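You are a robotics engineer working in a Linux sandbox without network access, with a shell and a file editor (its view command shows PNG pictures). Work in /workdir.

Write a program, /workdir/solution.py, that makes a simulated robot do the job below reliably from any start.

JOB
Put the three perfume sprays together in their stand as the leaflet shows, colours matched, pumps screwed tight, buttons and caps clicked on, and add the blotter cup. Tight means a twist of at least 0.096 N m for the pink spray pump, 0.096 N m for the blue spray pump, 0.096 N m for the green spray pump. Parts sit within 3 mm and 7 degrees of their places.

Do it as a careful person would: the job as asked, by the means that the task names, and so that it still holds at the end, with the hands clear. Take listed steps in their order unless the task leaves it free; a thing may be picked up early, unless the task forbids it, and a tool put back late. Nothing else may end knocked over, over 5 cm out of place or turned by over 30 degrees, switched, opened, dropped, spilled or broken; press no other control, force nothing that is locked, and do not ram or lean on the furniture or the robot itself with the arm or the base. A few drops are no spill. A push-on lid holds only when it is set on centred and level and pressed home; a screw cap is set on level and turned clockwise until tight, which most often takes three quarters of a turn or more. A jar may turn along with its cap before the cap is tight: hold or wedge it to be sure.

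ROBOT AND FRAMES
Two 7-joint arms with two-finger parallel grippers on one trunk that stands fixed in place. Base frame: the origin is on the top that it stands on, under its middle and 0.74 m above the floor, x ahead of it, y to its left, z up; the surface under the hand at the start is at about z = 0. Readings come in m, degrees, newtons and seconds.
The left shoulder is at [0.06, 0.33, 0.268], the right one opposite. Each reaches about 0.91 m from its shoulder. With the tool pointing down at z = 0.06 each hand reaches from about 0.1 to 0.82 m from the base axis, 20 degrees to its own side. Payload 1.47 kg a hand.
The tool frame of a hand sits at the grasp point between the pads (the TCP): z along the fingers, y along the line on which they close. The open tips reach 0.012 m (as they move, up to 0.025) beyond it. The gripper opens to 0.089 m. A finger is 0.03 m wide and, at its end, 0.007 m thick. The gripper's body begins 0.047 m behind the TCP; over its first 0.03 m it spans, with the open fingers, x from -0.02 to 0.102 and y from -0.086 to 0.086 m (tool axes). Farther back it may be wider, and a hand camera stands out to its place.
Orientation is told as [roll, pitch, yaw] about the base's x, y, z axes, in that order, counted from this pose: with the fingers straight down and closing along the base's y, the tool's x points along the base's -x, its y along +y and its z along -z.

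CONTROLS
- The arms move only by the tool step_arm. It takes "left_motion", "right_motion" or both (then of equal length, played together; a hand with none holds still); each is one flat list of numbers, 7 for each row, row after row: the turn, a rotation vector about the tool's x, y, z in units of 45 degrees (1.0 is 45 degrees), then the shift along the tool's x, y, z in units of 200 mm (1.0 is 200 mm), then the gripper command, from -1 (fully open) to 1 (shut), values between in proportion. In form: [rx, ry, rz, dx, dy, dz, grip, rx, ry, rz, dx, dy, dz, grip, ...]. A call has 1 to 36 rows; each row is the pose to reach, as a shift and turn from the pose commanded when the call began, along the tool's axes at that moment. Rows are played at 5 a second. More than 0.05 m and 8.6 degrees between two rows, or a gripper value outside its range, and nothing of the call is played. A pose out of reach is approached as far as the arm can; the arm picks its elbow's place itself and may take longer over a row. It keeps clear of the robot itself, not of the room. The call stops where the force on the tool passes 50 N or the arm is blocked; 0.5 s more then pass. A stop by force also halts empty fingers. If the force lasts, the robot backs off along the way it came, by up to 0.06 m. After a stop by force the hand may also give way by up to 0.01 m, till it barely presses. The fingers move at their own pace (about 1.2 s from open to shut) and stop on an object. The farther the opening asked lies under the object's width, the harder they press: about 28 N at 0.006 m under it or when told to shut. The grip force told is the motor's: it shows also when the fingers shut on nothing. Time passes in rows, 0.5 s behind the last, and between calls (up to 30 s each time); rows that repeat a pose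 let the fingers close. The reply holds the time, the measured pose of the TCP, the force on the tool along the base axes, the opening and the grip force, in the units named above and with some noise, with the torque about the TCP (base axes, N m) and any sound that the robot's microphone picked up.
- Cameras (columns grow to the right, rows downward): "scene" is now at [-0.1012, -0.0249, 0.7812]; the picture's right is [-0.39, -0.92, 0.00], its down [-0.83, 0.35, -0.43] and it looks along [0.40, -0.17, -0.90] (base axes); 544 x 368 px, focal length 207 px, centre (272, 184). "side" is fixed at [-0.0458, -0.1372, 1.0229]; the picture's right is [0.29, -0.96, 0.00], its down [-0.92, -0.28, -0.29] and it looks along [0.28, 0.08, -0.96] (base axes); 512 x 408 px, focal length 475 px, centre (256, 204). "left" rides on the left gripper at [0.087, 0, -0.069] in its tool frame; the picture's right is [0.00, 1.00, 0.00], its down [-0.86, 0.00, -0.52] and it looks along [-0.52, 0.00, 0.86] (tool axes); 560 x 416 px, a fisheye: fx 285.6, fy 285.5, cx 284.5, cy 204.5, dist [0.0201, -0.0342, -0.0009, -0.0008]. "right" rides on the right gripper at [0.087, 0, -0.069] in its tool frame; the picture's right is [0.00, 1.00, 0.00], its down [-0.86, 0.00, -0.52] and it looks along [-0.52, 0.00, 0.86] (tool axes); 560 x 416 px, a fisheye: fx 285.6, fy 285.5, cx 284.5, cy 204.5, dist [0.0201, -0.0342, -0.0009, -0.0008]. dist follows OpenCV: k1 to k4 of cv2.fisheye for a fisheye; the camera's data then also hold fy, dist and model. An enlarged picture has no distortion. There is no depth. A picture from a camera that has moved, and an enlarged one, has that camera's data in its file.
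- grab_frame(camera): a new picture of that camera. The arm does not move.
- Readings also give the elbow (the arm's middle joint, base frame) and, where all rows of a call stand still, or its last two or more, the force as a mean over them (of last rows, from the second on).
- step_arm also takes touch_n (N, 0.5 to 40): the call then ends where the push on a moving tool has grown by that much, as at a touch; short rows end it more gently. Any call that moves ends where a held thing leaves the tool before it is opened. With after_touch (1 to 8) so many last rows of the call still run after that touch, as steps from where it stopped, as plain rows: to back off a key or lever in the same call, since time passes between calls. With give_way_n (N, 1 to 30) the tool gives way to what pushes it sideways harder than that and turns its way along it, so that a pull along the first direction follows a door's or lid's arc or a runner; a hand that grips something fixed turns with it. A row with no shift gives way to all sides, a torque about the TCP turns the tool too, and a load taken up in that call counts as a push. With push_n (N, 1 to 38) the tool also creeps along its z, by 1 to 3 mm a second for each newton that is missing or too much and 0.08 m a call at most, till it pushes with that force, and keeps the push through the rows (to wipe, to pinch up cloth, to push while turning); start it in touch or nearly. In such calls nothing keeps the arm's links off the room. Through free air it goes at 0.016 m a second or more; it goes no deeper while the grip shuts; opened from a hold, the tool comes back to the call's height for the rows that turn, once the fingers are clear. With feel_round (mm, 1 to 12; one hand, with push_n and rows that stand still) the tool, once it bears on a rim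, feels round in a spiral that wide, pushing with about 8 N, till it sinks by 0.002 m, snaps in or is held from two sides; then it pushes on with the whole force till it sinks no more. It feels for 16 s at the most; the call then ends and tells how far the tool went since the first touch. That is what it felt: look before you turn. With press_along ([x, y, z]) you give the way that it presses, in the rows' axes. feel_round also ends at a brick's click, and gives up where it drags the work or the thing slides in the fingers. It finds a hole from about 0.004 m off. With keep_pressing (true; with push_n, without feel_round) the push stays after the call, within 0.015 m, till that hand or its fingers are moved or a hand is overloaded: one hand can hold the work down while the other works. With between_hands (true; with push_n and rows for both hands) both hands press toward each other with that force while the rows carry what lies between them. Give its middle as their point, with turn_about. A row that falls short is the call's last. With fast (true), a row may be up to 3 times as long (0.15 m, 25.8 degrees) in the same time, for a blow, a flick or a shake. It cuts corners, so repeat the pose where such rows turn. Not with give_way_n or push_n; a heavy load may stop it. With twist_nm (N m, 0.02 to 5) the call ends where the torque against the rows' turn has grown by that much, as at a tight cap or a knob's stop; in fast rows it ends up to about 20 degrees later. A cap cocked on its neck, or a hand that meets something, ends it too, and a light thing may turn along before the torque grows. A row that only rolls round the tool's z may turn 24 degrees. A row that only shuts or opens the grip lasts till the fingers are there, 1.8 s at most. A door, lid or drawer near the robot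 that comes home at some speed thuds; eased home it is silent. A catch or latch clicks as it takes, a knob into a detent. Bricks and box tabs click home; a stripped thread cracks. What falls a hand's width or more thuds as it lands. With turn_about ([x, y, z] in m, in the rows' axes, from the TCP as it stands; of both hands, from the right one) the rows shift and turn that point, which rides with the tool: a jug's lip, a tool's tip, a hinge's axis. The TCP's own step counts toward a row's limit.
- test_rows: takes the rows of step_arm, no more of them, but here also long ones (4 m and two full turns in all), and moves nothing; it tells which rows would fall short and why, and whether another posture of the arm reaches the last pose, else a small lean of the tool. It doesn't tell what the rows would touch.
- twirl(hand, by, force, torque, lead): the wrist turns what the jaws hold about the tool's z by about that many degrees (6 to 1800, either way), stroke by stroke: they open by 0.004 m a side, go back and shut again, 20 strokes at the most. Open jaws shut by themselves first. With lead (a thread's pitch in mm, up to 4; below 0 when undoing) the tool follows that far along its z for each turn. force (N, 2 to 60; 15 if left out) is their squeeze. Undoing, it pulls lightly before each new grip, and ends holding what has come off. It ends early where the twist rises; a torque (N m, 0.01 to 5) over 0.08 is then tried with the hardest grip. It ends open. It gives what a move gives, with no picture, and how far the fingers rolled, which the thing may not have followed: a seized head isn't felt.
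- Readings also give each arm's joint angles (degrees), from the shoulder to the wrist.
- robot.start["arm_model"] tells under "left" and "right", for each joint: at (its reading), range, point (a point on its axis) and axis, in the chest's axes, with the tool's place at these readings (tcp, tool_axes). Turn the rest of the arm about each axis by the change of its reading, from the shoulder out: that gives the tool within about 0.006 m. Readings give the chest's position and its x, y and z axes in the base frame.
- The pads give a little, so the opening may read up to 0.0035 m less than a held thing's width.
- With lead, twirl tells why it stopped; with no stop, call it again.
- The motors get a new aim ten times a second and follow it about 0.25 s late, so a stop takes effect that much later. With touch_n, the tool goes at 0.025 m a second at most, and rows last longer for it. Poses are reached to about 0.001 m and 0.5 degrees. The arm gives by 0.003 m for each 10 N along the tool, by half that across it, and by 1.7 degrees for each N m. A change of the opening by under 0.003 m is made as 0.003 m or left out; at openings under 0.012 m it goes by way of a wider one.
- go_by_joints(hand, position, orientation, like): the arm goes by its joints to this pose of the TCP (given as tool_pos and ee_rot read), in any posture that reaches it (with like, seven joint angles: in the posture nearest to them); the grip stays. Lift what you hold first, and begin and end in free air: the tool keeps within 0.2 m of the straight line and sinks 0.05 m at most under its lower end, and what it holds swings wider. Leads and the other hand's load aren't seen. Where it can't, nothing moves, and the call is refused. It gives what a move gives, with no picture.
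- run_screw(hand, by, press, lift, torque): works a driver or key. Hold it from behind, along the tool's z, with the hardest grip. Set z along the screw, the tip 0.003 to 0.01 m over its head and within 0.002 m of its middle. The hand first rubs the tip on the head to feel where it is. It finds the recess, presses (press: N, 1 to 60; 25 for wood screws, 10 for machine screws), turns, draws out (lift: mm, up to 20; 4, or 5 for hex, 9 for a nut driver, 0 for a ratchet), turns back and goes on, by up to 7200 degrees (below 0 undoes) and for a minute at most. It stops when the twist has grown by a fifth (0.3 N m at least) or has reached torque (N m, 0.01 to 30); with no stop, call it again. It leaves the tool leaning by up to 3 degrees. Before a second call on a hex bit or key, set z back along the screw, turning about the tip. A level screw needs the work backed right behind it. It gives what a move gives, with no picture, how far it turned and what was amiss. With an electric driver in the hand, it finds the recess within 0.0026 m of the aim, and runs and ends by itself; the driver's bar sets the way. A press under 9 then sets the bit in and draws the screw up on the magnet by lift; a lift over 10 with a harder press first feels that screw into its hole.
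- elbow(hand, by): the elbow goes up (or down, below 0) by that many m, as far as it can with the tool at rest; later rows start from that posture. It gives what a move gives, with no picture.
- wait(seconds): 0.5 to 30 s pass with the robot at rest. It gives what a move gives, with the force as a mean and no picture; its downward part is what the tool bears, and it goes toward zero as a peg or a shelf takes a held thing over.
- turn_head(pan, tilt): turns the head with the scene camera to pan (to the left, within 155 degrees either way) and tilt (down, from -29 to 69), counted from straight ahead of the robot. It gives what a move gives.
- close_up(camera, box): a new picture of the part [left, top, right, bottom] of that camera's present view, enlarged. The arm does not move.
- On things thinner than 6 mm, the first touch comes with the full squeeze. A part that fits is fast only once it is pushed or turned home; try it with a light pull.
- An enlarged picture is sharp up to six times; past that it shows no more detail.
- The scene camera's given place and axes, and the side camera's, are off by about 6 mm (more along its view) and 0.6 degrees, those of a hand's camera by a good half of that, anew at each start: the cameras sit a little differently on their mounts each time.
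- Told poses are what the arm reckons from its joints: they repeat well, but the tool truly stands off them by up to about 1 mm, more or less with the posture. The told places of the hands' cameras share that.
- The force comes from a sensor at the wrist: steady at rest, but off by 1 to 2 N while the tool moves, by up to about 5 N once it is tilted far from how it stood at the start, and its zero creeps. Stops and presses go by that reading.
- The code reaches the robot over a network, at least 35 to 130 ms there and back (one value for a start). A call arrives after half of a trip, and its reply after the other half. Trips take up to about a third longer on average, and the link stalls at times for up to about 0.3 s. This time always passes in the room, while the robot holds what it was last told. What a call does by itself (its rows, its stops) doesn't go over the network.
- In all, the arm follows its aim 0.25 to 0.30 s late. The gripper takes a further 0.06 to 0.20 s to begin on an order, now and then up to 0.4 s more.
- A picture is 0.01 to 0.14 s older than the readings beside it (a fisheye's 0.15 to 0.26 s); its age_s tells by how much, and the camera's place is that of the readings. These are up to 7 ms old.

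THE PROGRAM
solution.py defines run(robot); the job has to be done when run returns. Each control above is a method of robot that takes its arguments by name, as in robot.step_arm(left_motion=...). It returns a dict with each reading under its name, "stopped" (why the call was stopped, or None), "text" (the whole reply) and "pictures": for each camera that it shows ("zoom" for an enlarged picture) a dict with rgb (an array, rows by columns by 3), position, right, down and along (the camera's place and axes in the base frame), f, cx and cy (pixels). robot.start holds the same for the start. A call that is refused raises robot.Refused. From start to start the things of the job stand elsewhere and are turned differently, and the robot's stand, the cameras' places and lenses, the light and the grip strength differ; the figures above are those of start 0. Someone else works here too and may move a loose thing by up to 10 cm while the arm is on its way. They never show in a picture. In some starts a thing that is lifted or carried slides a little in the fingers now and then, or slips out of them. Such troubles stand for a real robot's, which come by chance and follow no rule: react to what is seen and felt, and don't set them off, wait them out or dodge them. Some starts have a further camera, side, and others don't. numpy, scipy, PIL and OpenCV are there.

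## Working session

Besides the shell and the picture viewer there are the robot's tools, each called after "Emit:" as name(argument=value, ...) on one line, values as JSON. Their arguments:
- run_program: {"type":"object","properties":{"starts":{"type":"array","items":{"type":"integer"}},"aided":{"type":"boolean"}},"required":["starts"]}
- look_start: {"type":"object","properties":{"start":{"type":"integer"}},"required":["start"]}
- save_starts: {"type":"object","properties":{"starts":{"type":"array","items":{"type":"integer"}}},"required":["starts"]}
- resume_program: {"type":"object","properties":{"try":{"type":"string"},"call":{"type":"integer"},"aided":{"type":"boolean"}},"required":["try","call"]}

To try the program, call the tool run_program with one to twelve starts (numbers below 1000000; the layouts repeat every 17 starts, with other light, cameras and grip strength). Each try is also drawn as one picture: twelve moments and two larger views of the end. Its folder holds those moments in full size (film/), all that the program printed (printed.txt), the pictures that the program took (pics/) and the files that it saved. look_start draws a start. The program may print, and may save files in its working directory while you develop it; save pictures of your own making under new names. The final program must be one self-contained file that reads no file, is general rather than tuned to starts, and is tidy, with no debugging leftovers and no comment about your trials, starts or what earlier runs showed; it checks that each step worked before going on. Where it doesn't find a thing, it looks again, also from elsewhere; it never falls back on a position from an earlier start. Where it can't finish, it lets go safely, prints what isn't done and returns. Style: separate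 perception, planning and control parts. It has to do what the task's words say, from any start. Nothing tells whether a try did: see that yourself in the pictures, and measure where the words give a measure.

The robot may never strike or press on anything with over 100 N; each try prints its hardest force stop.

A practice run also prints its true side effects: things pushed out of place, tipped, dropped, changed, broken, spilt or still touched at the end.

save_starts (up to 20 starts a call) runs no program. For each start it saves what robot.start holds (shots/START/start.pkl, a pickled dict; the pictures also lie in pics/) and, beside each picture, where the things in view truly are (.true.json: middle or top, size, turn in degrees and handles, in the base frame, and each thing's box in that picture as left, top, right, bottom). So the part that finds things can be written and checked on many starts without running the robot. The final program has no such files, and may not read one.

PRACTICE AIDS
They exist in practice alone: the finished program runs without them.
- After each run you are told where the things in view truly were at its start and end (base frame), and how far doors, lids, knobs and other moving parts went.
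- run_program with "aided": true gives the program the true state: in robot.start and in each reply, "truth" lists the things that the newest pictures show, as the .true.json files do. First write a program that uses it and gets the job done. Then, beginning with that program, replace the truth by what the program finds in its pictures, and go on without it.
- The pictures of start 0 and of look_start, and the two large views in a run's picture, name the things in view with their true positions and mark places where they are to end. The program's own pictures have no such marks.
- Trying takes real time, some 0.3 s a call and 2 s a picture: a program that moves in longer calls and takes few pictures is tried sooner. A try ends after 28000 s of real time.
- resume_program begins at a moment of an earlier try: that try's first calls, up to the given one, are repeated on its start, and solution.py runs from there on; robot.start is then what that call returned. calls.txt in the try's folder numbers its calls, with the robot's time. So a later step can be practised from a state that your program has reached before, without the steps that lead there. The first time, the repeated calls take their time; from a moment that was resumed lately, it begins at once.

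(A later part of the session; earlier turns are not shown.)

```bash
cd /workdir && cat src/30_view.py src/35_fit.py src/40_find.py
```

```text
# ----------------------------------------------------------------------------
# Perception: pictures, colours and outlines
# ----------------------------------------------------------------------------

def ramp(value, low, high):
    return np.clip((value - low) / (high - low), 0, 1)


def camera_pose(picture):
    return frame(nearest_axes(np.column_stack([picture[key] for key in ("right", "down", "along")])),
                 picture["position"])


def log_tones(rgb):
    """Log red/green, log blue/green and log brightness."""
    log = np.log(rgb.astype(np.float32) + 4)
    return log[..., 0] - log[..., 1], log[..., 2] - log[..., 1], log.mean(axis=2)


def table_tone(rgb, usual):
    """The tones of the wooden table in a picture. With the camera's usual ones known, it is told apart more sharply."""
    (red, blue, light), spread = (usual, (0.07, 0.09)) if usual else ((0.25, -0.35, np.log(130)), (0.17, 0.2))
    tones = log_tones(rgb[::4, ::4])
    wood = (np.abs(tones[0] - red) < spread[0]) & (np.abs(tones[1] - blue) < spread[1]) & (tones[2] > np.log(55))
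    return [float(np.median(tone[wood])) for tone in tones] if wood.mean() > 0.03 else [red, blue, light]


class View:
    """An undistorted picture with its camera. Colours are judged against the table's."""

    def __init__(self, picture, hand, tool, mount, opening, usual_tone):
        self.rgb = np.asarray(picture["rgb"])
        self.f = picture["f"]
        self.middle = np.array([picture["cx"], picture["cy"]]) - 0.5
        self.size = np.array(self.rgb.shape[1::-1])
        self.table = table_tone(self.rgb, usual_tone)
        self.hand, self.tool, self.opening = hand, tool, opening
        self.blockers = [gripper_at(tool, opening)]
        self.set_mount(mount)

    def set_mount(self, mount):
        self.camera = self.tool @ mount
        self.to_camera, self.eye = inverse(self.camera), self.camera[:3, 3]

    def project(self, points):
        local = transform(self.to_camera, points)
        return self.middle + self.f * local[..., :2] / np.maximum(local[..., 2:], 1e-3)

    def depth(self, points):
        return transform(self.to_camera, points)[..., 2]

    def shows(self, points, border=2):
        pixels = self.project(points)
        return ((pixels > border) & (pixels < self.size - 1 - border)).all(axis=-1)

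    def ray(self, pixel):
        return unit(self.camera[:3, :3] @ np.append((np.asarray(pixel) - self.middle) / self.f, 1))

    def plane_map(self, plane):
        """Homography from (x, y, 1) in the given frame to the picture."""
        lens = np.array([[self.f, 0, self.middle[0]], [0, self.f, self.middle[1]], [0, 0, 1]])
        return lens @ (self.to_camera @ plane)[:3, [0, 1, 3]]

    @staticmethod
    def sample(image, pixels):
        flat = np.asarray(pixels, np.float32).reshape(-1, pixels.shape[-2], 2)
        values = cv2.remap(image, flat, None, cv2.INTER_LINEAR, borderMode=cv2.BORDER_REPLICATE)
        return values.reshape(pixels.shape[:-1] + image.shape[2:])

    def paint_over(self, image, thing, value, margin):
        """Fill the thing's silhouette, grown by a margin in pixels."""
        for solid in thing.solids:
            points = transform(thing.pose, solid.skin(0.008))
            points = points[self.depth(points) > 0.025]
            if len(points) > 2:
                hull = cv2.convexHull(self.project(points).round().astype(np.int32))
                cv2.fillConvexPoly(image, hull, value)
                cv2.polylines(image, [hull], True, value, 2 * margin + 1)

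    def unblocked(self):
        """1 where the picture shows the room, 0 where the gripper is in the way."""
        mask = np.ones(self.rgb.shape[:2], np.uint8)
        for blocker in self.blockers:
            self.paint_over(mask, blocker, 0, 5)
        return mask

    @functools.lru_cache(maxsize=20)
    def smooth(self):
        return cv2.GaussianBlur(self.rgb.astype(np.float32), (0, 0), 0.7)

    @functools.lru_cache(maxsize=20)
    def tones(self):
        return [tone - np.float32(level) for tone, level in zip(log_tones(self.smooth()), self.table)]

    @functools.lru_cache(maxsize=80)
    def score(self, paint):
        """How much each pixel looks like this paint, from 0 to 1."""
        return PAINTS[paint](*self.tones()).astype(np.float32)

    def find_edges(self, pixels, normals, paint, reach):
        """Where the paint ends along each outward normal: offsets (px) and how clear the edge is."""
        step, side = 0.5, 6
        count = int(np.ceil(reach / step))
        along = np.arange(-count - side, count + side + 1) * step
        profile = self.sample(self.score(paint), pixels[:, None] + along[:, None] * normals[:, None])
        total = np.cumsum(profile, axis=1)
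        at = np.arange(side, len(along) - side)
        drop = ((total[:, at - 1] - total[:, at - side]) - (total[:, at + side - 1] - total[:, at])) / (side - 1)
        best = np.argmax(drop * np.exp(-0.5 * (along[at] / (1.2 * reach)) ** 2), axis=1)
        clarity = drop[np.arange(len(pixels)), best] * ((best > 0) & (best < len(at) - 1))
        offsets = along[at][best]
        window = np.arange(-side, side + 1) * step
        for _ in range(2):
            colours = self.sample(self.smooth(), pixels[:, None] + (offsets[:, None] + window)[..., None] * normals[:, None])
            inner, outer = colours[:, :2].mean(axis=1), colours[:, -2:].mean(axis=1)
            contrast = inner - outer
            share = np.einsum("nkc,nc->nk", colours - outer[:, None], contrast)
            share = np.clip(share / np.maximum((contrast ** 2).sum(axis=1), 1)[:, None], 0, 1)
            offsets = offsets + (share.sum(axis=1) - len(window) / 2) * step
        return offsets, clarity


def whiteness(red, blue):
    return 0.83 * blue - 0.55 * red


PAINTS = {
    "pink": lambda r, b, l: ramp(r + b, 0.25, 0.55) * ramp(r, -0.05, 0.1) * ramp(b - r, 0.62, 0.45)
    * ramp(b, -0.02, 0.1) * ramp(l, -1.7, -1.3),
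    "blue": lambda r, b, l: ramp(r, 0.18, 0.05) * np.maximum(
        ramp(b - r, 0.65, 1.0) * ramp(b, 0.3, 0.5) * ramp(l, -2.2, -1.8),
        0.38 * ramp(b + 0.5 * r - 0.2 * np.clip(l, -0.8, 0.3), 0.24, 0.34) * ramp(l, -1.4, -1.1)),
    "green": lambda r, b, l: ramp(np.minimum(-r - 0.05, -r - b), 0.12, 0.42) * ramp(l, -2.2, -1.8),
    "gold": lambda r, b, l: np.maximum(ramp(-b, 0.22, 0.48), 0.35 * ramp(-b, 0.06, 0.2)) * ramp(r, -0.22, -0.08),
    "white": lambda r, b, l: ramp(whiteness(r, b) + 0.3 * np.clip(l, -0.3, 0.5), 0.05, 0.3)
    * ramp(np.hypot(r + 0.16, b - 0.23), 0.4, 0.25) * ramp(l, -1.0, -0.6),
    "table": lambda r, b, l: ramp(np.hypot(r + 0.45 * b, 0.45 * (b - 0.45 * r) - 0.04 * l), 0.11, 0.06)
    * ramp(l, -0.85, -0.6) * ramp(l, 0.55, 0.4),
    "black": lambda r, b, l: ramp(l, -0.65, -1.15),
    "walnut": lambda r, b, l: ramp(r + 0.45 * b - 0.22 * np.clip(l, -0.5, 0.2), 0.04, 0.12)
    * ramp(r + b, 0.45, 0.3) * ramp(b, -0.5, -0.35) * ramp(r, -0.08, -0.02),
}


def silhouette(view, pose, solid):
    """The solid's outline in the picture: its corners in pixels and in the model's frame."""
    pixels = view.project(transform(pose, solid.vertices))
    order = cv2.convexHull(pixels.astype(np.float32), returnPoints=False)[:, 0]
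    return pixels[order], solid.vertices[order]


def outline_samples(view, pose, solid, count):
    """Model points spread along the solid's outline, with their outward normals in the picture."""
    pixels, corners = silhouette(view, pose, solid)
    sides = np.roll(pixels, -1, axis=0) - pixels
    lengths = np.linalg.norm(sides, axis=1) + 1e-9
    ends = np.cumsum(lengths)
    count = int(np.clip(ends[-1] / 2.5, 8, count))
    at = (np.arange(count) + 0.5) * ends[-1] / count
    k = np.searchsorted(ends, at)
    share = 1 - (ends[k] - at) / lengths[k]
    points = corners[k] + share[:, None] * (np.roll(corners, -1, axis=0)[k] - corners[k])
    normals = unit(sides[k] @ [[0, -1], [1, 0]])
    normals *= np.sign(((pixels[k] - pixels.mean(axis=0)) * normals).sum(axis=1))[:, None]
    return points, normals


# ----------------------------------------------------------------------------
# Perception: fitting models to pictures
# ----------------------------------------------------------------------------

def hidden(view, points, thing, skip=None, paint=None, margin=0.0012):
    """Which points the thing covers in this view, or backs with the same paint."""
    eye, local = transform(inverse(thing.pose), view.eye), transform(inverse(thing.pose), points)
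    lengths = np.linalg.norm(local - eye, axis=1)
    rays = (local - eye) / lengths[:, None]
    covered = np.zeros(len(points), bool)
    for solid in thing.solids:
        nearest = rays @ (solid.centre - eye)
        close = np.linalg.norm(eye + nearest[:, None] * rays - solid.centre, axis=1) < solid.radius + margin
        if solid is skip or not close.any():
            continue
        steps = nearest[close, None] + np.linspace(-1, 1, int(np.clip(solid.radius / 0.0012, 8, 48))) * solid.radius
        if paint is None or solid.paint != paint:
            steps = np.minimum(steps, lengths[close, None] - margin)
        steps = np.maximum(steps, 0.03)
        covered[close] |= solid.distance(eye + steps[..., None] * rays[close, None]).min(axis=1) < margin
    return covered


def visible_outline(view, thing, others):
    """For each painted solid: its paint, and the outline points and normals that the view can show."""
    blockers = [other for other in others + view.blockers if other.name != thing.name]
    for solid in thing.solids:
        if solid.paint is None:
            continue
        points, normals = outline_samples(view, thing.pose, solid, 160 if solid.radius > 0.05 else 70)
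        points = transform(thing.pose, points)
        margin = 0.0006 + 2 * np.linalg.norm(view.eye - thing.centre) / view.f
        keep = view.shows(points, 5) & ~hidden(view, points, thing, solid, solid.paint, margin)
        for other in blockers:
            if keep.any():
                keep[keep] = ~hidden(view, points[keep], other, None, solid.paint, margin)
        if keep.any():
            yield solid.paint, points[keep], normals[keep]


def edge_gaps(view, paint, points, normals, reach):
    """How far (m) the seen edge lies outside each point, how clear it is, and the way that it is measured."""
    depth = view.depth(points)
    scale = depth / view.f
    pixels = view.project(points)
    offsets, clarity = view.find_edges(pixels, normals, paint, np.clip(reach / np.median(scale), 2.5, 70))
    across = np.column_stack([normals, -((pixels - view.middle) * normals).sum(axis=1) / view.f])
    return offsets * scale, clarity, across @ view.camera[:3, :3].T, scale


def contrast(view, paint, points, normals, shifts, width):
    """For each shift of an outline: how much more of the paint lies inside it than outside, summed."""
    pixels = view.project(points + shifts[:, None])
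    across = normals * max(width * view.f / np.median(view.depth(points)), 1.5)
    return (view.sample(view.score(paint), pixels - across) - view.sample(view.score(paint), pixels + across)).sum(axis=1)


def slide_to_outline(thing, views, others, reach):
    """The thing shifted over the table, in coarse steps, to where its outline suits the views best."""
    shifts = lattice(reach, 0.003)
    merits = sum(contrast(view, paint, points, normals, shifts, 0.003)
                 for view in views for paint, points, normals in visible_outline(view, thing, others))
    return thing.at(shifted(thing.pose, shifts[np.argmax(merits - np.linalg.norm(shifts, axis=1))]))


def robust_step(slopes, gaps, weights, spreads, leeway, moved=0):
    """The change that best closes the gaps. Gaps far beyond their spreads count for little."""
    step = np.zeros(len(leeway))
    for _ in range(5):
        weighted = slopes.T * weights / (1 + ((gaps - slopes @ step) / spreads) ** 2)
        step = np.linalg.solve(weighted @ slopes + np.diag(leeway ** -2), weighted @ gaps - moved / leeway ** 2)
    return step


def nudged(pose, step, pivot):
    """The pose turned by step[3:] about the pivot and shifted by step[:3]."""
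    return frame(Rotation.from_rotvec(step[3:]).as_matrix(), pivot + step[:3]) @ shifted(pose, -pivot)


class Fit(collections.namedtuple("Fit", "pose agreement samples")):
    def support(self):
        """The agreement, marked down where little of the outline is in view."""
        return self.agreement * ramp(self.samples, 0, 20)


def fit_thing(thing, views, others, shift, spin, reach, axes=np.eye(3)):
    """Move the model till its outline lies on the pictures' edges.

    shift (m) and spin (degrees) tell how far its place may be off, along and about the
    axes. The agreement is the share of the visible outline that has an edge close by.
    """
    leeway = np.concatenate([np.broadcast_to(shift, 3), np.radians(np.broadcast_to(spin, 3))]) + 1e-7
    pose, moved, agreeing = thing.pose, np.zeros(6), []
    for search in [max(reach * 0.55 ** k, 0.0015) for k in range(int(np.log(reach / 0.001) / 0.6) + 3)]:
        pivot = transform(pose, thing.solids[0].centre)
        slopes, gaps, weights, spreads, agreeing = [], [], [], [], []
        for view in views:
            for paint, points, normals in visible_outline(view, thing.at(pose), others):
                gap, clarity, across, scale = edge_gaps(view, paint, points, normals, search)
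                slopes.append(np.hstack([across @ axes, np.cross(points - pivot, across) @ axes]))
                gaps.append(gap)
                weights.append(ramp(clarity, 0.15, 0.5) / (0.0002 + 0.7 * scale) ** 2)
                spreads.append(np.maximum(0.35 * search, 0.7 * scale))
                agreeing.append((clarity > 0.2) * ramp(np.abs(gap) / (0.0003 + (0.8 + 0.002 * view.f) * scale), 1.6, 0.4))
        if not gaps:
            return Fit(pose, 0.0, 0)
        step = robust_step(*map(np.concatenate, (slopes, gaps, weights, spreads)), leeway, moved)
        moved += step
        pose = nudged(pose, (step.reshape(2, 3) @ axes.T).ravel(), pivot)
    agreeing = np.concatenate(agreeing)
    return Fit(pose, agreeing.mean(), len(agreeing))


def fit_slab(slab, views, others, shift):
    return fit_thing(slab, views, others, (shift, shift, 0), (0, 0, np.degrees(shift / 0.1)), 1.2 * shift)


def fit_part(part, views, others, shift, spin):
    """Fit a part that rests on something level: it may have slid and, unless it is round from above, turned."""
    turnable = part.kind == "bottle" or abs(part.axis[2]) < 0.9
    return fit_thing(part, views, others, (shift, shift, 0), (0, 0, spin * turnable), 1.2 * shift)


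def fit_across(part, view, others, shift):
    """Fit a part to one view by shifting it across the line of sight alone."""
    return fit_thing(part, [view], others, (shift, shift, 0), 0, 1.2 * shift, axes_along(part.centre - view.eye))


def fit_in_hand(part, view, others, way):
    """The held part's pose: as it was, or if the view shows it plainly, slid along the way, or turned as well."""
    def slide(pose, direction, reach):
        return fit_thing(part.at(pose), [view], others, (0, 0, reach), 0, reach, axes_along(direction))

    pads, pivot = view.tool[:3, :3], transform(part.pose, part.solids[0].centre)
    still = slide(part.pose, np.cross(pads[:, 1], pivot - view.eye), 0.002)
    if gap_between(still.pose, part.pose)[0] > 0.0009:
        still = fit_thing(part, [view], others, 0, 0, 0.001)
    if still.agreement > 0.85:
        return part.pose
    way = unit(way - pads[:, 1] * (way @ pads[:, 1]))
    slid = max((slide(shifted(part.pose, far * way), way, 0.003) for far in (0, 0.005, -0.005, 0.01)), key=Fit.support)
    turned = max((fit_thing(part.at(nudged(slid.pose, np.append(np.zeros(3), np.radians(angle) * pads[:, 1]), pivot)),
                            [view], others, (0.003, 0, 0.003), (0, 8, 0), 0.005, pads) for angle in (0, 15, -15)), key=Fit.support)
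    return max((still.support() + 0.15, 0, part.pose), (slid.support(), 1, slid.pose), (turned.support() - 0.25, 2, turned.pose))[2]


# Straight pieces of a finger's outline: two ends and the outward side, as (x, out from the pad, z from the tip).
FINGER_EDGES = np.array([
    [(0.016, 0.003, -0.00252), (0.016, 0.006, -0.00252), (0, 0, 1)],
    [(0.016, 0.00689, -0.005), (0.016, 0.00689, -0.015), (0, 1, 0)],
    [(0.00787, 0.0139, -0.016), (0.00787, 0.0139, -0.029), (0, 1, 0)],
    [(0.011, -0.0002, -0.00169), (-0.011, -0.0002, -0.00169), (0, -1, 0)],
    [(-0.01405, -0.0002, -0.005), (-0.01405, -0.0002, -0.033), (0, -1, 0)],
])


def finger_outline(view):
    """Points on both fingers' outlines, with their normals in the picture."""
    share = np.linspace(0, 1, 8)[:, None, None]
    start, end, outward = FINGER_EDGES.transpose(1, 0, 2)
    line = start + share * (end - start) + (0, view.opening / 2, fingertip(view.opening))
    points, ahead, beside = (transform(view.tool, np.vstack([p.reshape(-1, 3), p.reshape(-1, 3) * (1, -1, 1)]))
                             for p in (line, line + 0.1 * (end - start), line + 0.001 * outward))
    pixels = view.project(points)
    normals = unit((view.project(ahead) - pixels) @ [[0, -1], [1, 0]])
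    return points, normals * np.sign(((view.project(beside) - pixels) * normals).sum(axis=1))[:, None]


def fit_mount(views, mount):
    """The camera's true place on the gripper, from pictures of its own fingers, and how well they agree."""
    leeway = np.array([0.005] * 3 + [np.radians(0.4)] * 3)
    shifts, merits = lattice(0.015, 0.0015, 3), 0
    for view in views:
        view.set_mount(mount)
        merits = merits + contrast(view, "black", *finger_outline(view), -shifts @ view.tool[:3, :3].T, 0.0012)
    moved = np.append(shifts[np.argmax(merits)], np.zeros(3))
    mount = shifted(mount, moved[:3])
    for search in (0.002, 0.002, 0.001, 0.0007, 0.0005):
        slopes, gaps, clear = [], [], []
        for view in views:
            view.set_mount(mount)
            points, normals = finger_outline(view)
            gap, clarity, across, _ = edge_gaps(view, "black", points, normals, search)
            slopes.append(-np.hstack([across @ view.tool[:3, :3], np.cross(points - view.eye, across) @ view.tool[:3, :3]]))
            gaps.append(gap)
            clear.append((clarity > 0.3) & view.shows(points, 5))
        slopes, gaps, clear = map(np.concatenate, (slopes, gaps, clear))
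        step = robust_step(slopes, gaps, clear / 0.0001 ** 2, 0.25 * search, leeway, moved)
        moved += step
        mount = nudged(mount, step, mount[:3, 3])
    return mount, np.mean(clear & (np.abs(gaps) < 0.00015))


def refine_mount(views, mount, things, others):
    """The mount, turned about the fingertips so that one hand's views of the things agree best."""
    pivot = 0.012 * Z
    slopes, gaps, weights = [], [], []
    for view, (k, thing) in itertools.product(views, enumerate(things)):
        for paint, points, normals in visible_outline(view, thing, others) if view.shows(thing.centre) else []:
            gap, clarity, across, scale = edge_gaps(view, paint, points, normals, 0.003)
            slope = np.zeros((len(points), len(things) + 1, 3))
            slope[:, k] = across
            slope[:, -1] = -np.cross(points - transform(view.tool, pivot), across) @ view.tool[:3, :3]
            slopes.append(slope.reshape(len(points), -1))
            gaps.append(gap)
            weights.append(ramp(clarity, 0.15, 0.5) / (0.002 + 2 * scale) ** 2)
    if not gaps:
        return mount
    leeway = np.array([0.003, 0.003, 0.0005] * len(things) + [np.radians(0.4)] * 3)
    step = robust_step(*map(np.concatenate, (slopes, gaps, weights)), 0.001, leeway)
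    return nudged(mount, np.append(np.zeros(3), step[-3:]), pivot)


# ----------------------------------------------------------------------------
# Perception: finding things in several views
# ----------------------------------------------------------------------------

class Chart:
    """A level grid over part of the table; rows run along y, columns along x."""

    def __init__(self, low, high, cell):
        self.low, self.cell = np.array(low[:2]), cell
        self.size = tuple(int(n) for n in np.ceil((np.array(high[:2]) - self.low) / cell))

    def point(self, row, column):
        return np.append(self.low + self.cell * np.array([column, row]), 0)

    def places(self):
        return np.array([self.point(row, column) for column, row in np.ndindex(self.size)])

    def warp(self, view, image, z, method=cv2.INTER_LINEAR):
        """The image as it falls on the level plane at height z; 0 outside the picture."""
        mapping = view.plane_map(frame(origin=(*self.low, z))) * (self.cell, self.cell, 1)
        return cv2.warpPerspective(image, mapping, self.size, flags=method | cv2.WARP_INVERSE_MAP)

    def votes(self, views, paint, z):
        """The share of the views that see the paint at each place."""
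        seen = sum(self.warp(view, view.unblocked.astype(np.float32), z) for view in views)
        return sum(self.warp(view, view.score(paint) * view.unblocked, z) for view in views) / (seen + 0.3)


def best_views(views, points, others, count):
    """The views that show the points most fully and closely."""
    merits = []
    for view in views:
        shown = view.shows(points)
        for other in others + view.blockers:
            if shown.any():
                shown[shown] = ~hidden(view, points[shown], other)
        merits.append(shown.mean() ** 3 * np.sqrt(view.f / np.linalg.norm(view.eye - points.mean(axis=0))))
    return [views[k] for k in np.argsort(merits)[::-1][:count] if merits[k] > 0.1 * max(merits)]


def find_far_edge(views):
    """The x up to which the table is plainly seen."""
    chart = Chart((0.6, -0.8), (0.9, 0.9), 0.005)
    widths = (chart.votes(views, "table", 0) > 0.7).sum(axis=0) * chart.cell
    return chart.point(0, np.flatnonzero(widths > 0.08).max(initial=0))[0]


def find_slab(kind, views, others):
    """The stand or the pump holder, roughly, by its long level top; or None."""
    model = Thing(kind)
    top = model.solids[0]
    chart = Chart(*WORK_AREA, 0.004)
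    votes = chart.votes(views, top.paint, top.centre[2] + top.half[2])
    line = np.arange(-40, 41) * chart.cell
    plane = np.stack(np.meshgrid(line, line, 0), -1)[:, :, 0]
    yaws, matches = range(0, 180, 3), []
    for yaw in yaws:
        outside = Box(*(both_ways(half) for half in top.half[:2]), (-1, 1)).distance(plane @ turn(Z, yaw))
        inner, outer = outside < -0.002, (outside > 0.008) & (outside < 0.028)
        matches.append(cv2.filter2D(votes, -1, inner / inner.sum() - outer / outer.sum(), borderType=cv2.BORDER_CONSTANT))
    merits, best_yaws = np.max(matches, axis=0), np.argmax(matches, axis=0)
    peaks = np.argwhere((merits == ndimage.maximum_filter(merits, 31)) & (merits > max(0.2, 0.5 * merits.max())))
    fits = []
    for row, column in peaks:
        guess = model.at(frame(turn(Z, yaws[best_yaws[row, column]]), chart.point(row, column)))
        near = best_views(views, transform(guess.pose, top.skin(0.03)), others, 8)
        fits.append(fit_slab(slide_to_outline(guess, near, others, 0.03), near, others, 0.006))
    fit = max(fits, key=lambda fit: fit.agreement, default=None)
    return model.at(fit.pose) if fit and fit.agreement > 0.3 else None


def read_strips(stand, views, others):
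    """The stand turned so that its coloured strips face its -y, and each colour's pocket; or None."""
    patch = np.array([(x, -0.0365, z) for x in np.linspace(-0.011, 0.011, 5) for z in (0.013, 0.0145, 0.016)])
    readings = []
    for pose in (stand.pose, stand.pose @ frame(turn(Z, 180))):
        scores, weights = np.zeros((3, 3)), np.full((3, 1), 1.0)
        for view, (k, pocket) in itertools.product(views, enumerate(POCKETS)):
            points = transform(pose, patch + pocket * X)
            height = 0.011 * view.f * -unit(view.eye - points[7]) @ pose[:3, 1] / np.linalg.norm(view.eye - points[7])
            shown = view.shows(points) & (height > 2)
            for other in others + view.blockers:
                if shown.any():
                    shown &= ~hidden(view, points, other)
            weight = min(height, 8) * shown / len(points)
            scores[k] += [weight @ view.sample(view.score(colour), view.project(points)) for colour in COLOURS]
            weights[k] += weight.sum()
        for order in itertools.permutations(range(3)):
            readings.append(((scores / weights)[order, range(3)].sum(), pose, order))
    readings.sort(key=lambda reading: -reading[0])
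    merit, pose, order = readings[0]
    if merit < 1.2 or merit - readings[1][0] < 0.4:
        return None
    return stand.at(pose), {colour: POCKETS[k] for colour, k in zip(COLOURS, order)}


def resting_axes(kind):
    """The ways in which a part may rest on something level: one list of turns for each."""
    yaws = [turn(Z, yaw) for yaw in range(0, 360, 20)]
    lying = [yaw @ turn(Y, 90) for yaw in yaws]
    if kind == "bottle":
        return [yaws[:9], lying, [axes @ turn(Z, 90) for axes in lying]]
    if kind == "pump":
        return [lying[:9], lying[9:]]
    return [yaws[:1], lying if kind == "cup" else lying[:9]]


def rested(part, axes, place, level):
    """The part turned so, with its main solid over the place, resting at that level."""
    pose = frame(axes, place - axes @ part.solids[0].centre)
    return part.at(shifted(pose, (level - part.at(pose).bottom) * Z))


def match_part(model, turns, place, level, views):
    """The turn and the shift near the place at which the model's outline suits the views best."""
    shifts, guesses = lattice(0.018 if model.radius > 0.025 else 0.009, 0.003), []
    for axes in turns:
        pose = rested(model, axes, place, level).pose
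        merits, count = 0, 0
        for view, solid in itertools.product(views, model.solids[:2 if model.kind == "pump" else 1]):
            points, normals = outline_samples(view, pose, solid, 24)
            merits = merits + contrast(view, solid.paint, transform(pose, points), normals, shifts, 0.003)
            count += len(points)
        guesses.append((merits.max() / count, shifted(pose, shifts[merits.argmax()])))
    return max(guesses, key=lambda guess: guess[0])


def levels_near(place, others):
    """Heights on which something at this place could rest."""
    levels = {0.0}
    for other in others:
        for solid in other.solids if other.kind in ("stand", "holder") else []:
            top = solid.centre[2] + solid.half[2]
            if solid.distance(transform(inverse(other.pose), place + top * Z)) < 0.015:
                levels |= {POCKET_FLOOR, STAND_TOP} if other.kind == "stand" else {0.008, 0.05}
    return levels


def find_spots(paints, views, area, known):
    """(paint, place) wherever most views agree on a paint above the table, apart from the known things."""
    chart = Chart(*area, 0.002)
    heights = np.arange(0.006, 0.066, 0.006)
    table = cv2.GaussianBlur(chart.votes(views, "table", 0), (0, 0), 10)
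    spots = []
    for paint in paints:
        votes = np.max([cv2.GaussianBlur(chart.votes(views, paint, z), (0, 0), 1.2) for z in heights], axis=0)
        peaks = (votes > 0.4) & (votes > 0.85 * ndimage.maximum_filter(votes, 17))
        labels, count = ndimage.label(ndimage.binary_dilation(peaks, iterations=2))
        for row, column in ndimage.center_of_mass(peaks, labels, range(1, count + 1)):
            place = chart.point(row, column)
            near = [thing for thing in known if thing.distance(place + np.outer(heights, Z)).min() < 0.003]
            on_table = table[int(row), int(column)] > 0.2 or any(thing.kind in ("stand", "holder") for thing in near)
            if on_table and not any(solid.paint == paint or thing.kind == "mast" for thing in near for solid in thing.solids):
                spots.append((paint, place))
    return spots


def sight_parts(models, place, views, others):
    """How well each of the models, all of one paint, explains what the views show at the place."""
    guesses = [(*match_part(model, turns, place, level, views[:3]), model)
               for model in models for turns in resting_axes(model.kind) for level in levels_near(place, others)]
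    sightings = []
    for merit, pose, model in sorted(guesses, key=lambda guess: -guess[0])[:4]:
        if merit > 0.1:
            fit = fit_part(model.at(pose), views, others, 0.005, 12)
            sightings.append((fit.agreement * ramp(fit.samples, 0, 40), model.at(fit.pose)))
    return sightings


def choose_parts(sightings, others):
    """The best sighting of each part, such that no two share a place."""
    found = []
    for agreement, part in sorted(sightings, key=lambda sighting: -sighting[0]):
        core = transform(part.pose, part.solids[0].centre)
        if agreement > 0.45 and not any(other.name == part.name or (other.kind != "stand" and other.distance(core) < 0.003)
                                        for other in found + others):
            found.append(part)
    return found
```

```bash
cd /workdir && cat src/45_world.py src/50_kinematics.py src/55_route.py src/60_grasp.py
```

```text
# ----------------------------------------------------------------------------
# Perception: what is known of the table
# ----------------------------------------------------------------------------

class Clutter:
    """Everything that has no model, as a height map and the distances to it."""

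    LEVELS = np.concatenate([np.arange(0, 0.04, 0.004), np.arange(0.04, 0.1, 0.01), np.arange(0.1, 0.45, 0.019)])
    CHART = Chart(*WORK_AREA, 0.003)

    def __init__(self, heights=None):
        self.heights = np.full(self.CHART.size[::-1], TALLEST) if heights is None else heights
        beside = [cv2.distanceTransform((self.heights < max(z, 0.001)).astype(np.uint8), cv2.DIST_L2, cv2.DIST_MASK_PRECISE)
                  for z in self.LEVELS]
        beside = np.clip((np.array(beside) - 0.5) * self.CHART.cell, -0.001, 0.2) ** 2
        self.distances = np.sqrt([(beside[:k + 1] + np.float32((z - self.LEVELS[:k + 1, None, None]) ** 2)).min(axis=0)
                                  for k, z in enumerate(self.LEVELS)])

    @classmethod
    def carve(cls, views, known):
        """Whatever no view can see the table through, the known things aside, counts as taken."""
        foreign, labels = 255, []
        for view in views:
            label = np.where(view.score("table") > 0.5, 1, foreign).astype(np.uint8)
            for thing in sorted(known, key=lambda thing: transform(thing.pose, thing.vertices)[:, 2].max()):
                top = transform(thing.pose, thing.vertices)[:, 2].max()
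                view.paint_over(label, thing, 2 + int(np.searchsorted(cls.LEVELS, top)),
                                int(1.5 + 0.003 * view.f / np.linalg.norm(view.eye - thing.centre)))
            labels.append(np.where(view.score("table") > 0.5, 1, label) * view.unblocked)
        heights = np.zeros(cls.CHART.size[::-1])
        standing = np.ones(heights.shape, bool)
        for k, z in list(enumerate(cls.LEVELS))[1:]:
            seen = np.array([cls.CHART.warp(view, label, z, cv2.INTER_NEAREST) for view, label in zip(views, labels)])
            free, taken = ((seen > 0) & (seen <= k + 1)).sum(axis=0), (seen == foreign).sum(axis=0)
            if k == 1:
                standing = (taken > 3 * free + 0.3 * ((seen > 1).sum(axis=0) - taken)) | (seen == 0).all(axis=0)
                standing = ndimage.binary_opening(standing, np.ones((2, 2)))
            else:
                standing &= taken >= 6 * free
            heights[standing] = min(cls.LEVELS[k + 1], TALLEST)
            if z > TALLEST:
                break
        return cls(ndimage.grey_closing(heights, 3))

    def distance(self, points):
        cells = (points[..., :2] - self.CHART.low) / self.CHART.cell
        levels = np.interp(points[..., 2], self.LEVELS, np.arange(len(self.LEVELS)))
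        return ndimage.map_coordinates(self.distances, [levels, cells[..., 1], cells[..., 0]], order=1, mode="nearest")


class World:
    def __init__(self, shoulders):
        self.fixtures = robot_fixtures(shoulders)
        self.things, self.last_seen = {}, {}
        self.pockets = {}
        self.clutter = Clutter()
        self.back = WORK_AREA[1][0]      # x of the table's far edge, where the wall rises

    def __getitem__(self, name):
        return self.things[name]

    def __contains__(self, name):
        return name in self.things

    def put(self, thing):
        self.things[thing.name] = thing
        return thing

    def forget(self, name):
        if name in self.things:
            self.last_seen[name] = self.things.pop(name)

    def others(self, *names):
        return [thing for thing in self.things.values() if thing.name not in names] + self.fixtures

    def clearance(self, points, ignored=(), reach=0.03):
        """Each point's distance to the nearest obstacle but the table, exact up to the reach."""
        flat = points.reshape(-1, 3)
        distances, things = np.minimum(self.clutter.distance(flat), self.back - flat[:, 0]), self.others(*ignored)
        centres = np.array([thing.centre for thing in things])
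        radii = np.array([thing.radius for thing in things]) + reach
        nearby = 2 * centres @ flat.T - np.einsum("ij,ij->i", flat, flat) > ((centres ** 2).sum(axis=1) - radii ** 2)[:, None]
        for thing, near in zip(things, nearby):
            if near.any():
                distances[near] = np.minimum(distances[near], thing.distance(flat[near]))
        return distances.reshape(points.shape[:-1])


# ----------------------------------------------------------------------------
# Planning: the arms' kinematics
# ----------------------------------------------------------------------------

class Chain:
    """One arm's joints (radians). Every method works on many postures at once."""

    LIMITS = np.radians([(-130, 130), (-75, 80), (-60, 60), (45, 170), (-150, 150), (-70, 135), (-155, 155)])

    def __init__(self, start, hand):
        model = start["arm_model"][hand]
        chest = frame(np.array(start["chest axes"]).T, start["chest position"])
        self.rest = np.radians(model["at"])
        self.points = transform(chest, model["point"])
        self.axes = unit(np.array(model["axis"]) @ chest[:3, :3].T)
        self.tool = chest @ frame(nearest_axes(np.transpose(model["tool_axes"])), model["tcp"])
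        self.shoulder = self.points[1]
        self.sense = np.sign(self.axes[0, 2])

    def forward(self, joints):
        """Tool poses, and each joint's axis and a point on it."""
        spin, shift = np.tile(np.eye(3), (len(joints), 1, 1)), np.zeros((len(joints), 3))
        axes, points = [], []
        for axis, point, angle in zip(self.axes, self.points, (joints - self.rest).T[..., None, None]):
            axes.append(spin @ axis)
            points.append(spin @ point + shift)
            cross = np.cross(np.eye(3), axis)
            spin = spin @ (np.eye(3) + np.sin(angle) * cross + (1 - np.cos(angle)) * (cross @ cross))
            shift = points[-1] - spin @ point
        poses = np.tile(np.eye(4), (len(joints), 1, 1))
        poses[:, :3, :3], poses[:, :3, 3] = spin, shift
        return poses @ self.tool, np.stack(axes, 1), np.stack(points, 1)

    def first_guess(self, goals):
        """Elbow up, arm turned toward the wrist, camera turned as the goal has it."""
        wrist = goals[:, :3, 3] - 0.2 * goals[:, :3, 2] - self.shoulder
        azimuth = heading(wrist.T)
        camera_side = goals[:, :3, 0] + goals[:, :3, 2] * (goals[:, 2, 0] / (1 - goals[:, 2, 2] + 1e-6))[:, None]
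        joints = np.tile([0.0, -10, 0, 120, 0, 50, 0], (len(goals), 1))
        joints[:, 0] = self.sense * azimuth
        joints[:, 6] = -self.sense * wrap(heading(camera_side.T) - azimuth)
        return np.radians(joints)

    def solve(self, goals, guess=None, steps=30):
        """Postures for the goals, and which of them are reached."""
        goals = np.asarray(goals)
        joints = self.first_guess(goals) if guess is None else np.array(guess)
        for step in range(steps):
            joints = np.clip(joints, *self.LIMITS.T)
            poses, axes, points = self.forward(joints)
            twist = Rotation.from_matrix(goals[:, :3, :3] @ poses[:, :3, :3].swapaxes(1, 2)).as_rotvec()
            error = np.hstack([goals[:, :3, 3] - poses[:, :3, 3], 0.3 * twist])
            slopes = np.concatenate([np.cross(axes, poses[:, None, :3, 3] - points), 0.3 * axes], axis=2)
            change = joints * (0, 0, -0.3 * (step < steps - 6), 0, 0, 0, 0)
            rest = error[..., None] - slopes.swapaxes(1, 2) @ change[..., None]
            change += (slopes @ np.linalg.solve(slopes.swapaxes(1, 2) @ slopes + 2e-4 * np.eye(6), rest))[..., 0]
            joints = joints + change * 0.5 / np.maximum(np.abs(change).max(axis=1, keepdims=True), 0.5)
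        return joints, np.linalg.norm(error, axis=1) < 0.0005

    def links(self, joints):
        """Balls that cover wrist and forearm: centres and radii."""
        poses, axes, points = self.forward(joints)
        elbow, wrist = points[:, 3], points[:, 5]
        back = axes[:, 4] * np.sign(np.sum(axes[:, 4] * (elbow - wrist), axis=1, keepdims=True))
        centres = ([poses[:, :3, 3] - depth * poses[:, :3, 2] for depth in (0.2, 0.23, 0.26)]
                   + [wrist + side * axes[:, 5] for side in (-0.025, 0.025)]
                   + [wrist + length * back for length in np.arange(1, 7) * 0.05])
        return np.stack(centres, axis=1), np.array([0.045] * 3 + [0.05] * 2 + [0.055] * 6)

    def strain(self, joints):
        """Grows as a posture nears the joints' limits."""
        room = np.degrees(np.minimum(joints - self.LIMITS[:, 0], self.LIMITS[:, 1] - joints))
        return (ramp(room, 25, 0) ** 2).sum(axis=1) + 0.2 * (joints[:, 4] ** 2 + 0.2 * joints[:, 6] ** 2)


# ----------------------------------------------------------------------------
# Planning: clearance and routes
# ----------------------------------------------------------------------------

CRUISE = 0.36
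WALL_GAP = 0.04
STATIONS = ((-70, 0.26), (-42, 0.40), (-25, 0.24), (-15, 0.46), (20, 0.42), (30, 0.24), (70, 0.3))
PARKING = (70, 0.42, 0)


def station_pose(chain, azimuth, radius, lean=20):
    """A place to look from. The azimuth counts outward, away from the other arm."""
    azimuth *= np.sign(chain.shoulder[1])
    return frame(tool_axes(azimuth + 180, lean), chain.shoulder * (1, 1, 0) + turn(Z, azimuth) @ (radius, 0, CRUISE))


def carried(poses, points):
    """The points, given in a moving frame, at each of its poses."""
    poses = np.asarray(poses)
    return points @ poses[:, :3, :3].swapaxes(1, 2) + poses[:, None, :3, 3]


@functools.lru_cache(maxsize=None)
def finger_skin(*openings):
    """Points on the fingers, the closer together the nearer the tips."""
    return np.vstack([solid.skin(0.004 if k < 4 else 0.009)
                      for opening in openings for k, solid in enumerate(finger_solids(opening))])


BODY_SKIN = np.vstack([solid.skin(0.014) for solid in GRIPPER_BODY])


def body_clearance(world, tools, ignored=(), coarseness=1):
    """For each tool pose, the room round the gripper's body and camera, less an allowance."""
    points = carried(tools, BODY_SKIN[::coarseness])
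    return np.minimum(world.clearance(points, ignored), points[..., 2]).min(axis=1) - 0.004


def link_clearance(world, chain, joints, ignored=()):
    """For each posture, the room round wrist and forearm, less an allowance."""
    centres, radii = chain.links(joints)
    return (np.minimum(world.clearance(centres, ignored, 0.1), centres[..., 2]) - radii).min(axis=1) - 0.008


def plan_route(world, chain, joints, start, goal, openings, held=None):
    """Poses that lead up, across (well off the wall) and down to the goal, and the posture there.

    held is the thing in the hand, placed in the tool's frame.
    """
    ignored = (held.name,) if held else ()
    load = [transform(held.pose, solid.skin(0.01)) for solid in held.solids] if held else []
    skin = np.vstack([finger_skin(*np.round(openings, 2))[::3]] + load)
    levels = np.array([start[2, 3], np.clip(start[2, 3], goal[2, 3], goal[2, 3] + 0.06)])
    for height in np.append(np.arange(levels.min(), CRUISE, 0.03), CRUISE):
        heights = np.maximum(levels, height)
        ends = [shifted(pose, (z - pose[2, 3]) * Z) for pose, z in zip((start, goal), heights)]
        (first, last), _ = chain.solve(ends, [joints, chain.solve([goal])[0][0]])
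        shares = np.linspace(0, 1, 2 + int(np.abs(last - first).max() / 0.1))[:, None]
        postures = first + shares * (last - first)
        across = chain.forward(postures)[0]
        across[:, 2, 3] = np.linspace(*heights, len(across))
        centres, radii = chain.links(postures)
        farthest = np.maximum(carried(across, np.vstack([skin, BODY_SKIN]))[..., 0].max(axis=1), (centres[..., 0] + radii).max(axis=1))
        across[:, 0, 3] -= np.maximum(farthest + WALL_GAP - world.back, 0)
        across[[0, -1]] = ends
        postures = chain.solve(across, postures, 8)[0]
        points = carried(across, skin)
        room = np.min([np.minimum(world.clearance(points, ignored), points[..., 2]).min(axis=1),
                       body_clearance(world, across, ignored), link_clearance(world, chain, postures, ignored)], axis=0)
        if room.min() > 0.018 or (room.min() > 0.006 and room.min() >= min(room[0], room[-1]) - 0.001):
            break
    return list(across) + [goal], last


# ----------------------------------------------------------------------------
# Planning: how to hold a part where it lies and where it is to go
# ----------------------------------------------------------------------------

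SPINS = np.array([frame(turn(Z, angle)) for angle in range(0, 360, 15)])
LEANS = tuple(range(-165, 181, 15))
ALL_ROUND = tuple(range(len(SPINS)))
UPWARD = np.outer((0.04, 0.09, 0.15), Z)

# Where the pads may bear: a stretch along the part's axis, the width there, the spins that suit, and a cost.
GRIP_SITES = {
    "bottle": [(0.022, 0.05, 0.0238, (0, 12), 0), (0.022, 0.05, 0.0358, (6, 18), 0.1)],
    "pump": [(0, COLLAR_TOP, 0.0242, ALL_ROUND, 0), (COLLAR_TOP, CROWN_TOP, 0.0168, ALL_ROUND, 2.5),
             (TUBE_END, TUBE_END + 0.016, 0.003, ALL_ROUND, 3.5)],
    "button": [(0, 0.013, 0.013, ALL_ROUND, 0)],
    "cap": [(0, 0.027, 0.024, ALL_ROUND, 0)],
    "cup": [(0.022, 0.052, 0.0336, ALL_ROUND, 0)],
}

# pose: the tool in the part's frame, before it is spun about the part's axis
Grip = collections.namedtuple("Grip", "cost lean pose width spins")
# empty, loaded: the ways out from the tool's pose, as offsets, without and with the part
Hold = collections.namedtuple("Hold", "cost tool opening empty loaded")
# goal: the part at the pose that it is taken to
Transfer = collections.namedtuple("Transfer", "cost hand grip pick place goal")
Visit = collections.namedtuple("Visit", "hand hold")


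def grip_pose(lean, height, width, across, depth):
    """The tool's pose at which the part's axis, at this height, lies so far across the pads and so deep in them."""
    axes = tool_axes(0, lean)
    return frame(axes, height * Z - axes @ (across, 0, fingertip(width) - depth))


@functools.lru_cache(maxsize=None)
def grips_for(kind):
    """Every sound way to hold this kind of part; the more of it lies well inside the pads, the cheaper."""
    part, grips = Thing(kind, pose=frame()), []
    for (low, high, width, spins, cost), lean in itertools.product(GRIP_SITES[kind], LEANS):
        line = np.outer(np.linspace(low, high, 20), Z)
        skin = np.vstack([finger_skin(width), BODY_SKIN + 0.003 * Z])
        for across, depth in itertools.product(np.arange(-4, 5) * 0.003, (1.5, 3, 4.5, 6, 7.5, 9, 10.5, 13, 16)):
            pose = grip_pose(lean, (low + high) / 2, width, across, depth / 1000)
            x, _, z = transform(inverse(pose), line).T
            inside = ramp(np.abs(x), 0.0145, 0.010) * ramp(fingertip(width) - z, 0.0005, 0.005)
            borne = inside.mean() * (high - low) / min(high - low, 0.022)
            if borne > 0.4 and part.distance(transform(pose, skin)).min() > -0.0002:
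                grips.append(Grip(cost + 2.5 * (1 - min(borne, 1)) + 25 * abs(across) + 0.01 * abs(depth - 11),
                                  lean, pose, width, spins))
    return grips


def working_grip(part):
    """From straight above: round a pump's collar to screw it, else with shut fingertips on the top to press it."""
    if part.kind == "pump":
        return Grip(0, 0, grip_pose(0, 0.002, 0.0242, 0, 0), 0.0242, ALL_ROUND)
    return Grip(0, 0, grip_pose(0, part.vertices[:, 2].max(), 0, 0, 0), 0.0, ALL_ROUND)


def clamped(part, tool, meant):
    """The part in the tool's frame, once the pads have centred and squared it to the pose that was meant."""
    seen = inverse(tool) @ part.pose
    pivot, middle = (transform(pose, part.solids[0].centre) for pose in (meant, seen))
    pitch = Rotation.from_matrix(seen[:3, :3] @ meant[:3, :3].T).as_rotvec() * Y
    return part.at(nudged(meant, np.append((middle - pivot) * (1, 0, 1), pitch), pivot))


def crowding(room):
    return 2.5 * ramp(room, 0.007, 0.0012) ** 2 if room > 0.0012 else np.inf


class Berth:
    """The ways in which one arm can hold a part at one pose.

    With a lift the part gets there straight down from that high; without, it has to be got out.
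    vetoes are tool poses at which the arm has failed.
    """

    def __init__(self, world, hand, chain, vetoes, part, grips, lift, cost):
        self.world, self.hand, self.part, self.lift = world, hand, part, lift
        self.ignored = (part.name,)
        self.load = transform(part.pose, np.vstack([solid.skin(0.004) for solid in part.solids]))
        samples = {grip.lean: grip.pose for grip in sorted(grips, key=lambda grip: -grip.cost)}
        tools = np.concatenate([part.pose @ SPINS @ pose for pose in samples.values()])
        self.rough = dict(zip(samples, cost + self.rate(chain, tools, vetoes).reshape(len(samples), -1)))
        self.least = {key: self.rough[key[0]][list(key[1])].min() for key in {(grip.lean, grip.spins) for grip in grips}}
        self.holds = {}

    def rate(self, chain, tools, vetoes):
        """The cost of posture, tilt and view at each tool pose; the exact place in the pads hardly bears on them."""
        tilt = np.degrees(np.arccos(np.clip(-tools[:, 2, 2], -1, 1)))
        sight = tools[:, :3, :3] @ unit((0.087, 0, -0.085))
        costs = 0.5 * (tilt / 45) ** 2 + 1.2 * ramp(sight[:, 2], 0.55, 0.1)
        for veto in vetoes:
            alike = np.einsum("nij,ij->n", tools[:, :3, :3], veto[:3, :3]) > 1 + 2 * np.cos(np.radians(25))
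            costs[alike & (np.linalg.norm(tools[:, :3, 3] - veto[:3, 3], axis=1) < 0.05)] += 4
        live = (tilt < 92) & (np.abs(tools[:, 2, 1]) < 0.55)
        if live.any():
            live[live] = body_clearance(self.world, tools[live], self.ignored, 5) > -0.012
        if live.any():
            joints, reached = chain.solve(tools[live])
            room = link_clearance(self.world, chain, joints, self.ignored)
            costs[live] += np.where(reached & (room > 0), chain.strain(joints) + ramp(room, 0.02, 0) ** 2
                                    + self.blocked(tools[live]) + self.trespass(chain, joints, tools[live]), np.inf)
        return np.where(live, costs, np.inf)

    def trespass(self, chain, joints, tools):
        """A cost for coming near the other arm's base, which the robot gives a wide berth."""
        centres, radii = chain.links(joints)
        base = max(self.world.fixtures[1:], key=lambda base: np.linalg.norm(base.centre - chain.shoulder))
        room = np.minimum((base.distance(centres) - radii).min(axis=1), base.distance(carried(tools, BODY_SKIN[::5])).min(axis=1))
        return 5 * ramp(room, 0.11, 0.02) ** 2

    def blocked(self, tools):
        """A cost for each tool pose from which the camera can't see the part."""
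        eyes = carried(tools, np.array([(0.087, 0, -0.069)]))
        middle = transform(self.part.pose, self.part.solids[0].centre)
        rays = middle + unit(eyes - middle) * np.arange(0.015, 0.09, 0.005)[:, None]
        return ramp(self.world.clearance(rays, self.ignored).min(axis=1), 0.005, -0.002) * 1.5

    def finger_room(self, tools, opening, around_part):
        """The room round the fingers at each tool pose; none where they come too near the table."""
        points, room = carried(tools, finger_skin(opening)), np.full(len(tools), -1.0)
        aloft = points[..., 2].min(axis=1) > 0.0018
        if aloft.any():
            room[aloft] = self.world.clearance(points[aloft], self.ignored, 0.01).min(axis=1)
            if around_part:
                room[aloft] = np.minimum(room[aloft], self.part.distance(points[aloft]).min(axis=1) + 0.001)
        return room

    def way_out(self, tool, opening, ways, loaded):
        """The roomiest of the ways (lists of offsets), earlier ones preferred, with its cost."""
        best = (np.inf, None)
        for k, way in enumerate(ways):
            corners = [np.zeros(3), *way]
            offsets = np.vstack([np.linspace(a, b, 2 + int(np.linalg.norm(b - a) / 0.008))[1:]
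                                 for a, b in zip(corners, corners[1:])] + [way[-1] + UPWARD])
            tools = np.array([shifted(tool, offset) for offset in offsets])
            room = self.finger_room(tools, opening, not loaded).min()
            if room > 0.0012 and loaded and not self.lift:
                room = min(room, 0.002 + self.world.clearance(self.load + offsets[:, None], self.ignored, 0.01).min())
            if room > 0.0012 and body_clearance(self.world, tools, self.ignored).min() > 0:
                best = min(best, (crowding(room) + 0.3 * min(k, 2), way), key=lambda option: option[0])
            if best[0] < 0.3 * (k + 1):
                break
        return best

    def hold(self, grip, bound=np.inf):
        """The best spin, opening and ways in and out for this grip; None if there is none within the bound."""
        best, searched = self.holds.get(id(grip), (None, 0))
        if best is None and searched < bound:
            best = self.search(grip, bound)
            self.holds[id(grip)] = best, bound
        return best if best and best.cost < bound else None

    def search(self, grip, bound):
        spins = np.array([k for k in grip.spins if self.rough[grip.lean][k] < bound], int)
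        tools = self.part.pose @ SPINS[spins] @ grip.pose
        fitting = self.finger_room(tools, grip.width, False) > 0.0012
        spins, tools = spins[fitting], tools[fitting]
        if not len(spins):
            return None
        body = body_clearance(self.world, tools, self.ignored)
        costs = np.where(body > 0, self.rough[grip.lean][spins] + ramp(body, 0.015, 0) ** 2, np.inf)
        options = []
        for opening in (grip.width + 0.014, grip.width + 0.006) if grip.width else (0.0,):
            room = self.finger_room(tools, opening, bool(grip.width))
            options += [(cost, crowding(free), tool, opening) for cost, free, tool in zip(costs, room, tools)]
        best = None
        for cost, tight, tool, opening in sorted(options, key=lambda option: option[0] + option[1]):
            if cost + tight >= bound:
                break
            level = [unit(way * (1, 1, 0)) for way in (-tool[:3, 2], tool[:3, 0], -tool[:3, 0], tool[:3, 1], -tool[:3, 1])]
            ways = [[-0.06 * tool[:3, 2]], [0.06 * Z]] + [[0.04 * way, 0.04 * way + 0.03 * Z] for way in level[:3]]
            empty_cost, empty = self.way_out(tool, opening, ways, False)
            if cost + max(tight, empty_cost) >= bound:
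                continue
            ways = [[(self.lift or 0.06) * Z]]
            if not self.lift:
                ways += [[0.003 * Z, 0.003 * Z + 0.035 * way, 0.06 * Z + 0.035 * way] for way in level]
            loaded_cost, loaded = self.way_out(tool, grip.width, ways, True)
            cost += max(tight, empty_cost, loaded_cost)
            if cost < bound:
                best, bound = Hold(cost, tool, opening, empty, loaded), cost
        return best


def best_transfer(sources, targets, bound):
    """The cheapest way for one hand to take the part from one of its berths to another; or None."""
    options = [(grip.cost, source.least[grip.lean, grip.spins], target.least[grip.lean, grip.spins], grip, source, target)
               for source, target in itertools.product(sources, targets) if source.hand == target.hand
               for grip in grips_for(source.part.kind)]
    best = None
    for cost, least_pick, least_place, grip, source, target in sorted(options, key=lambda option: sum(option[:3])):
        if cost + least_pick + least_place >= bound - 0.05:
            break
        pick = source.hold(grip, bound - cost - least_place)
        place = pick and target.hold(grip, bound - cost - pick.cost)
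        if place:
            best = Transfer(cost + pick.cost + place.cost, source.hand, grip, pick, place, target.part)
            bound = best.cost
    return best
```

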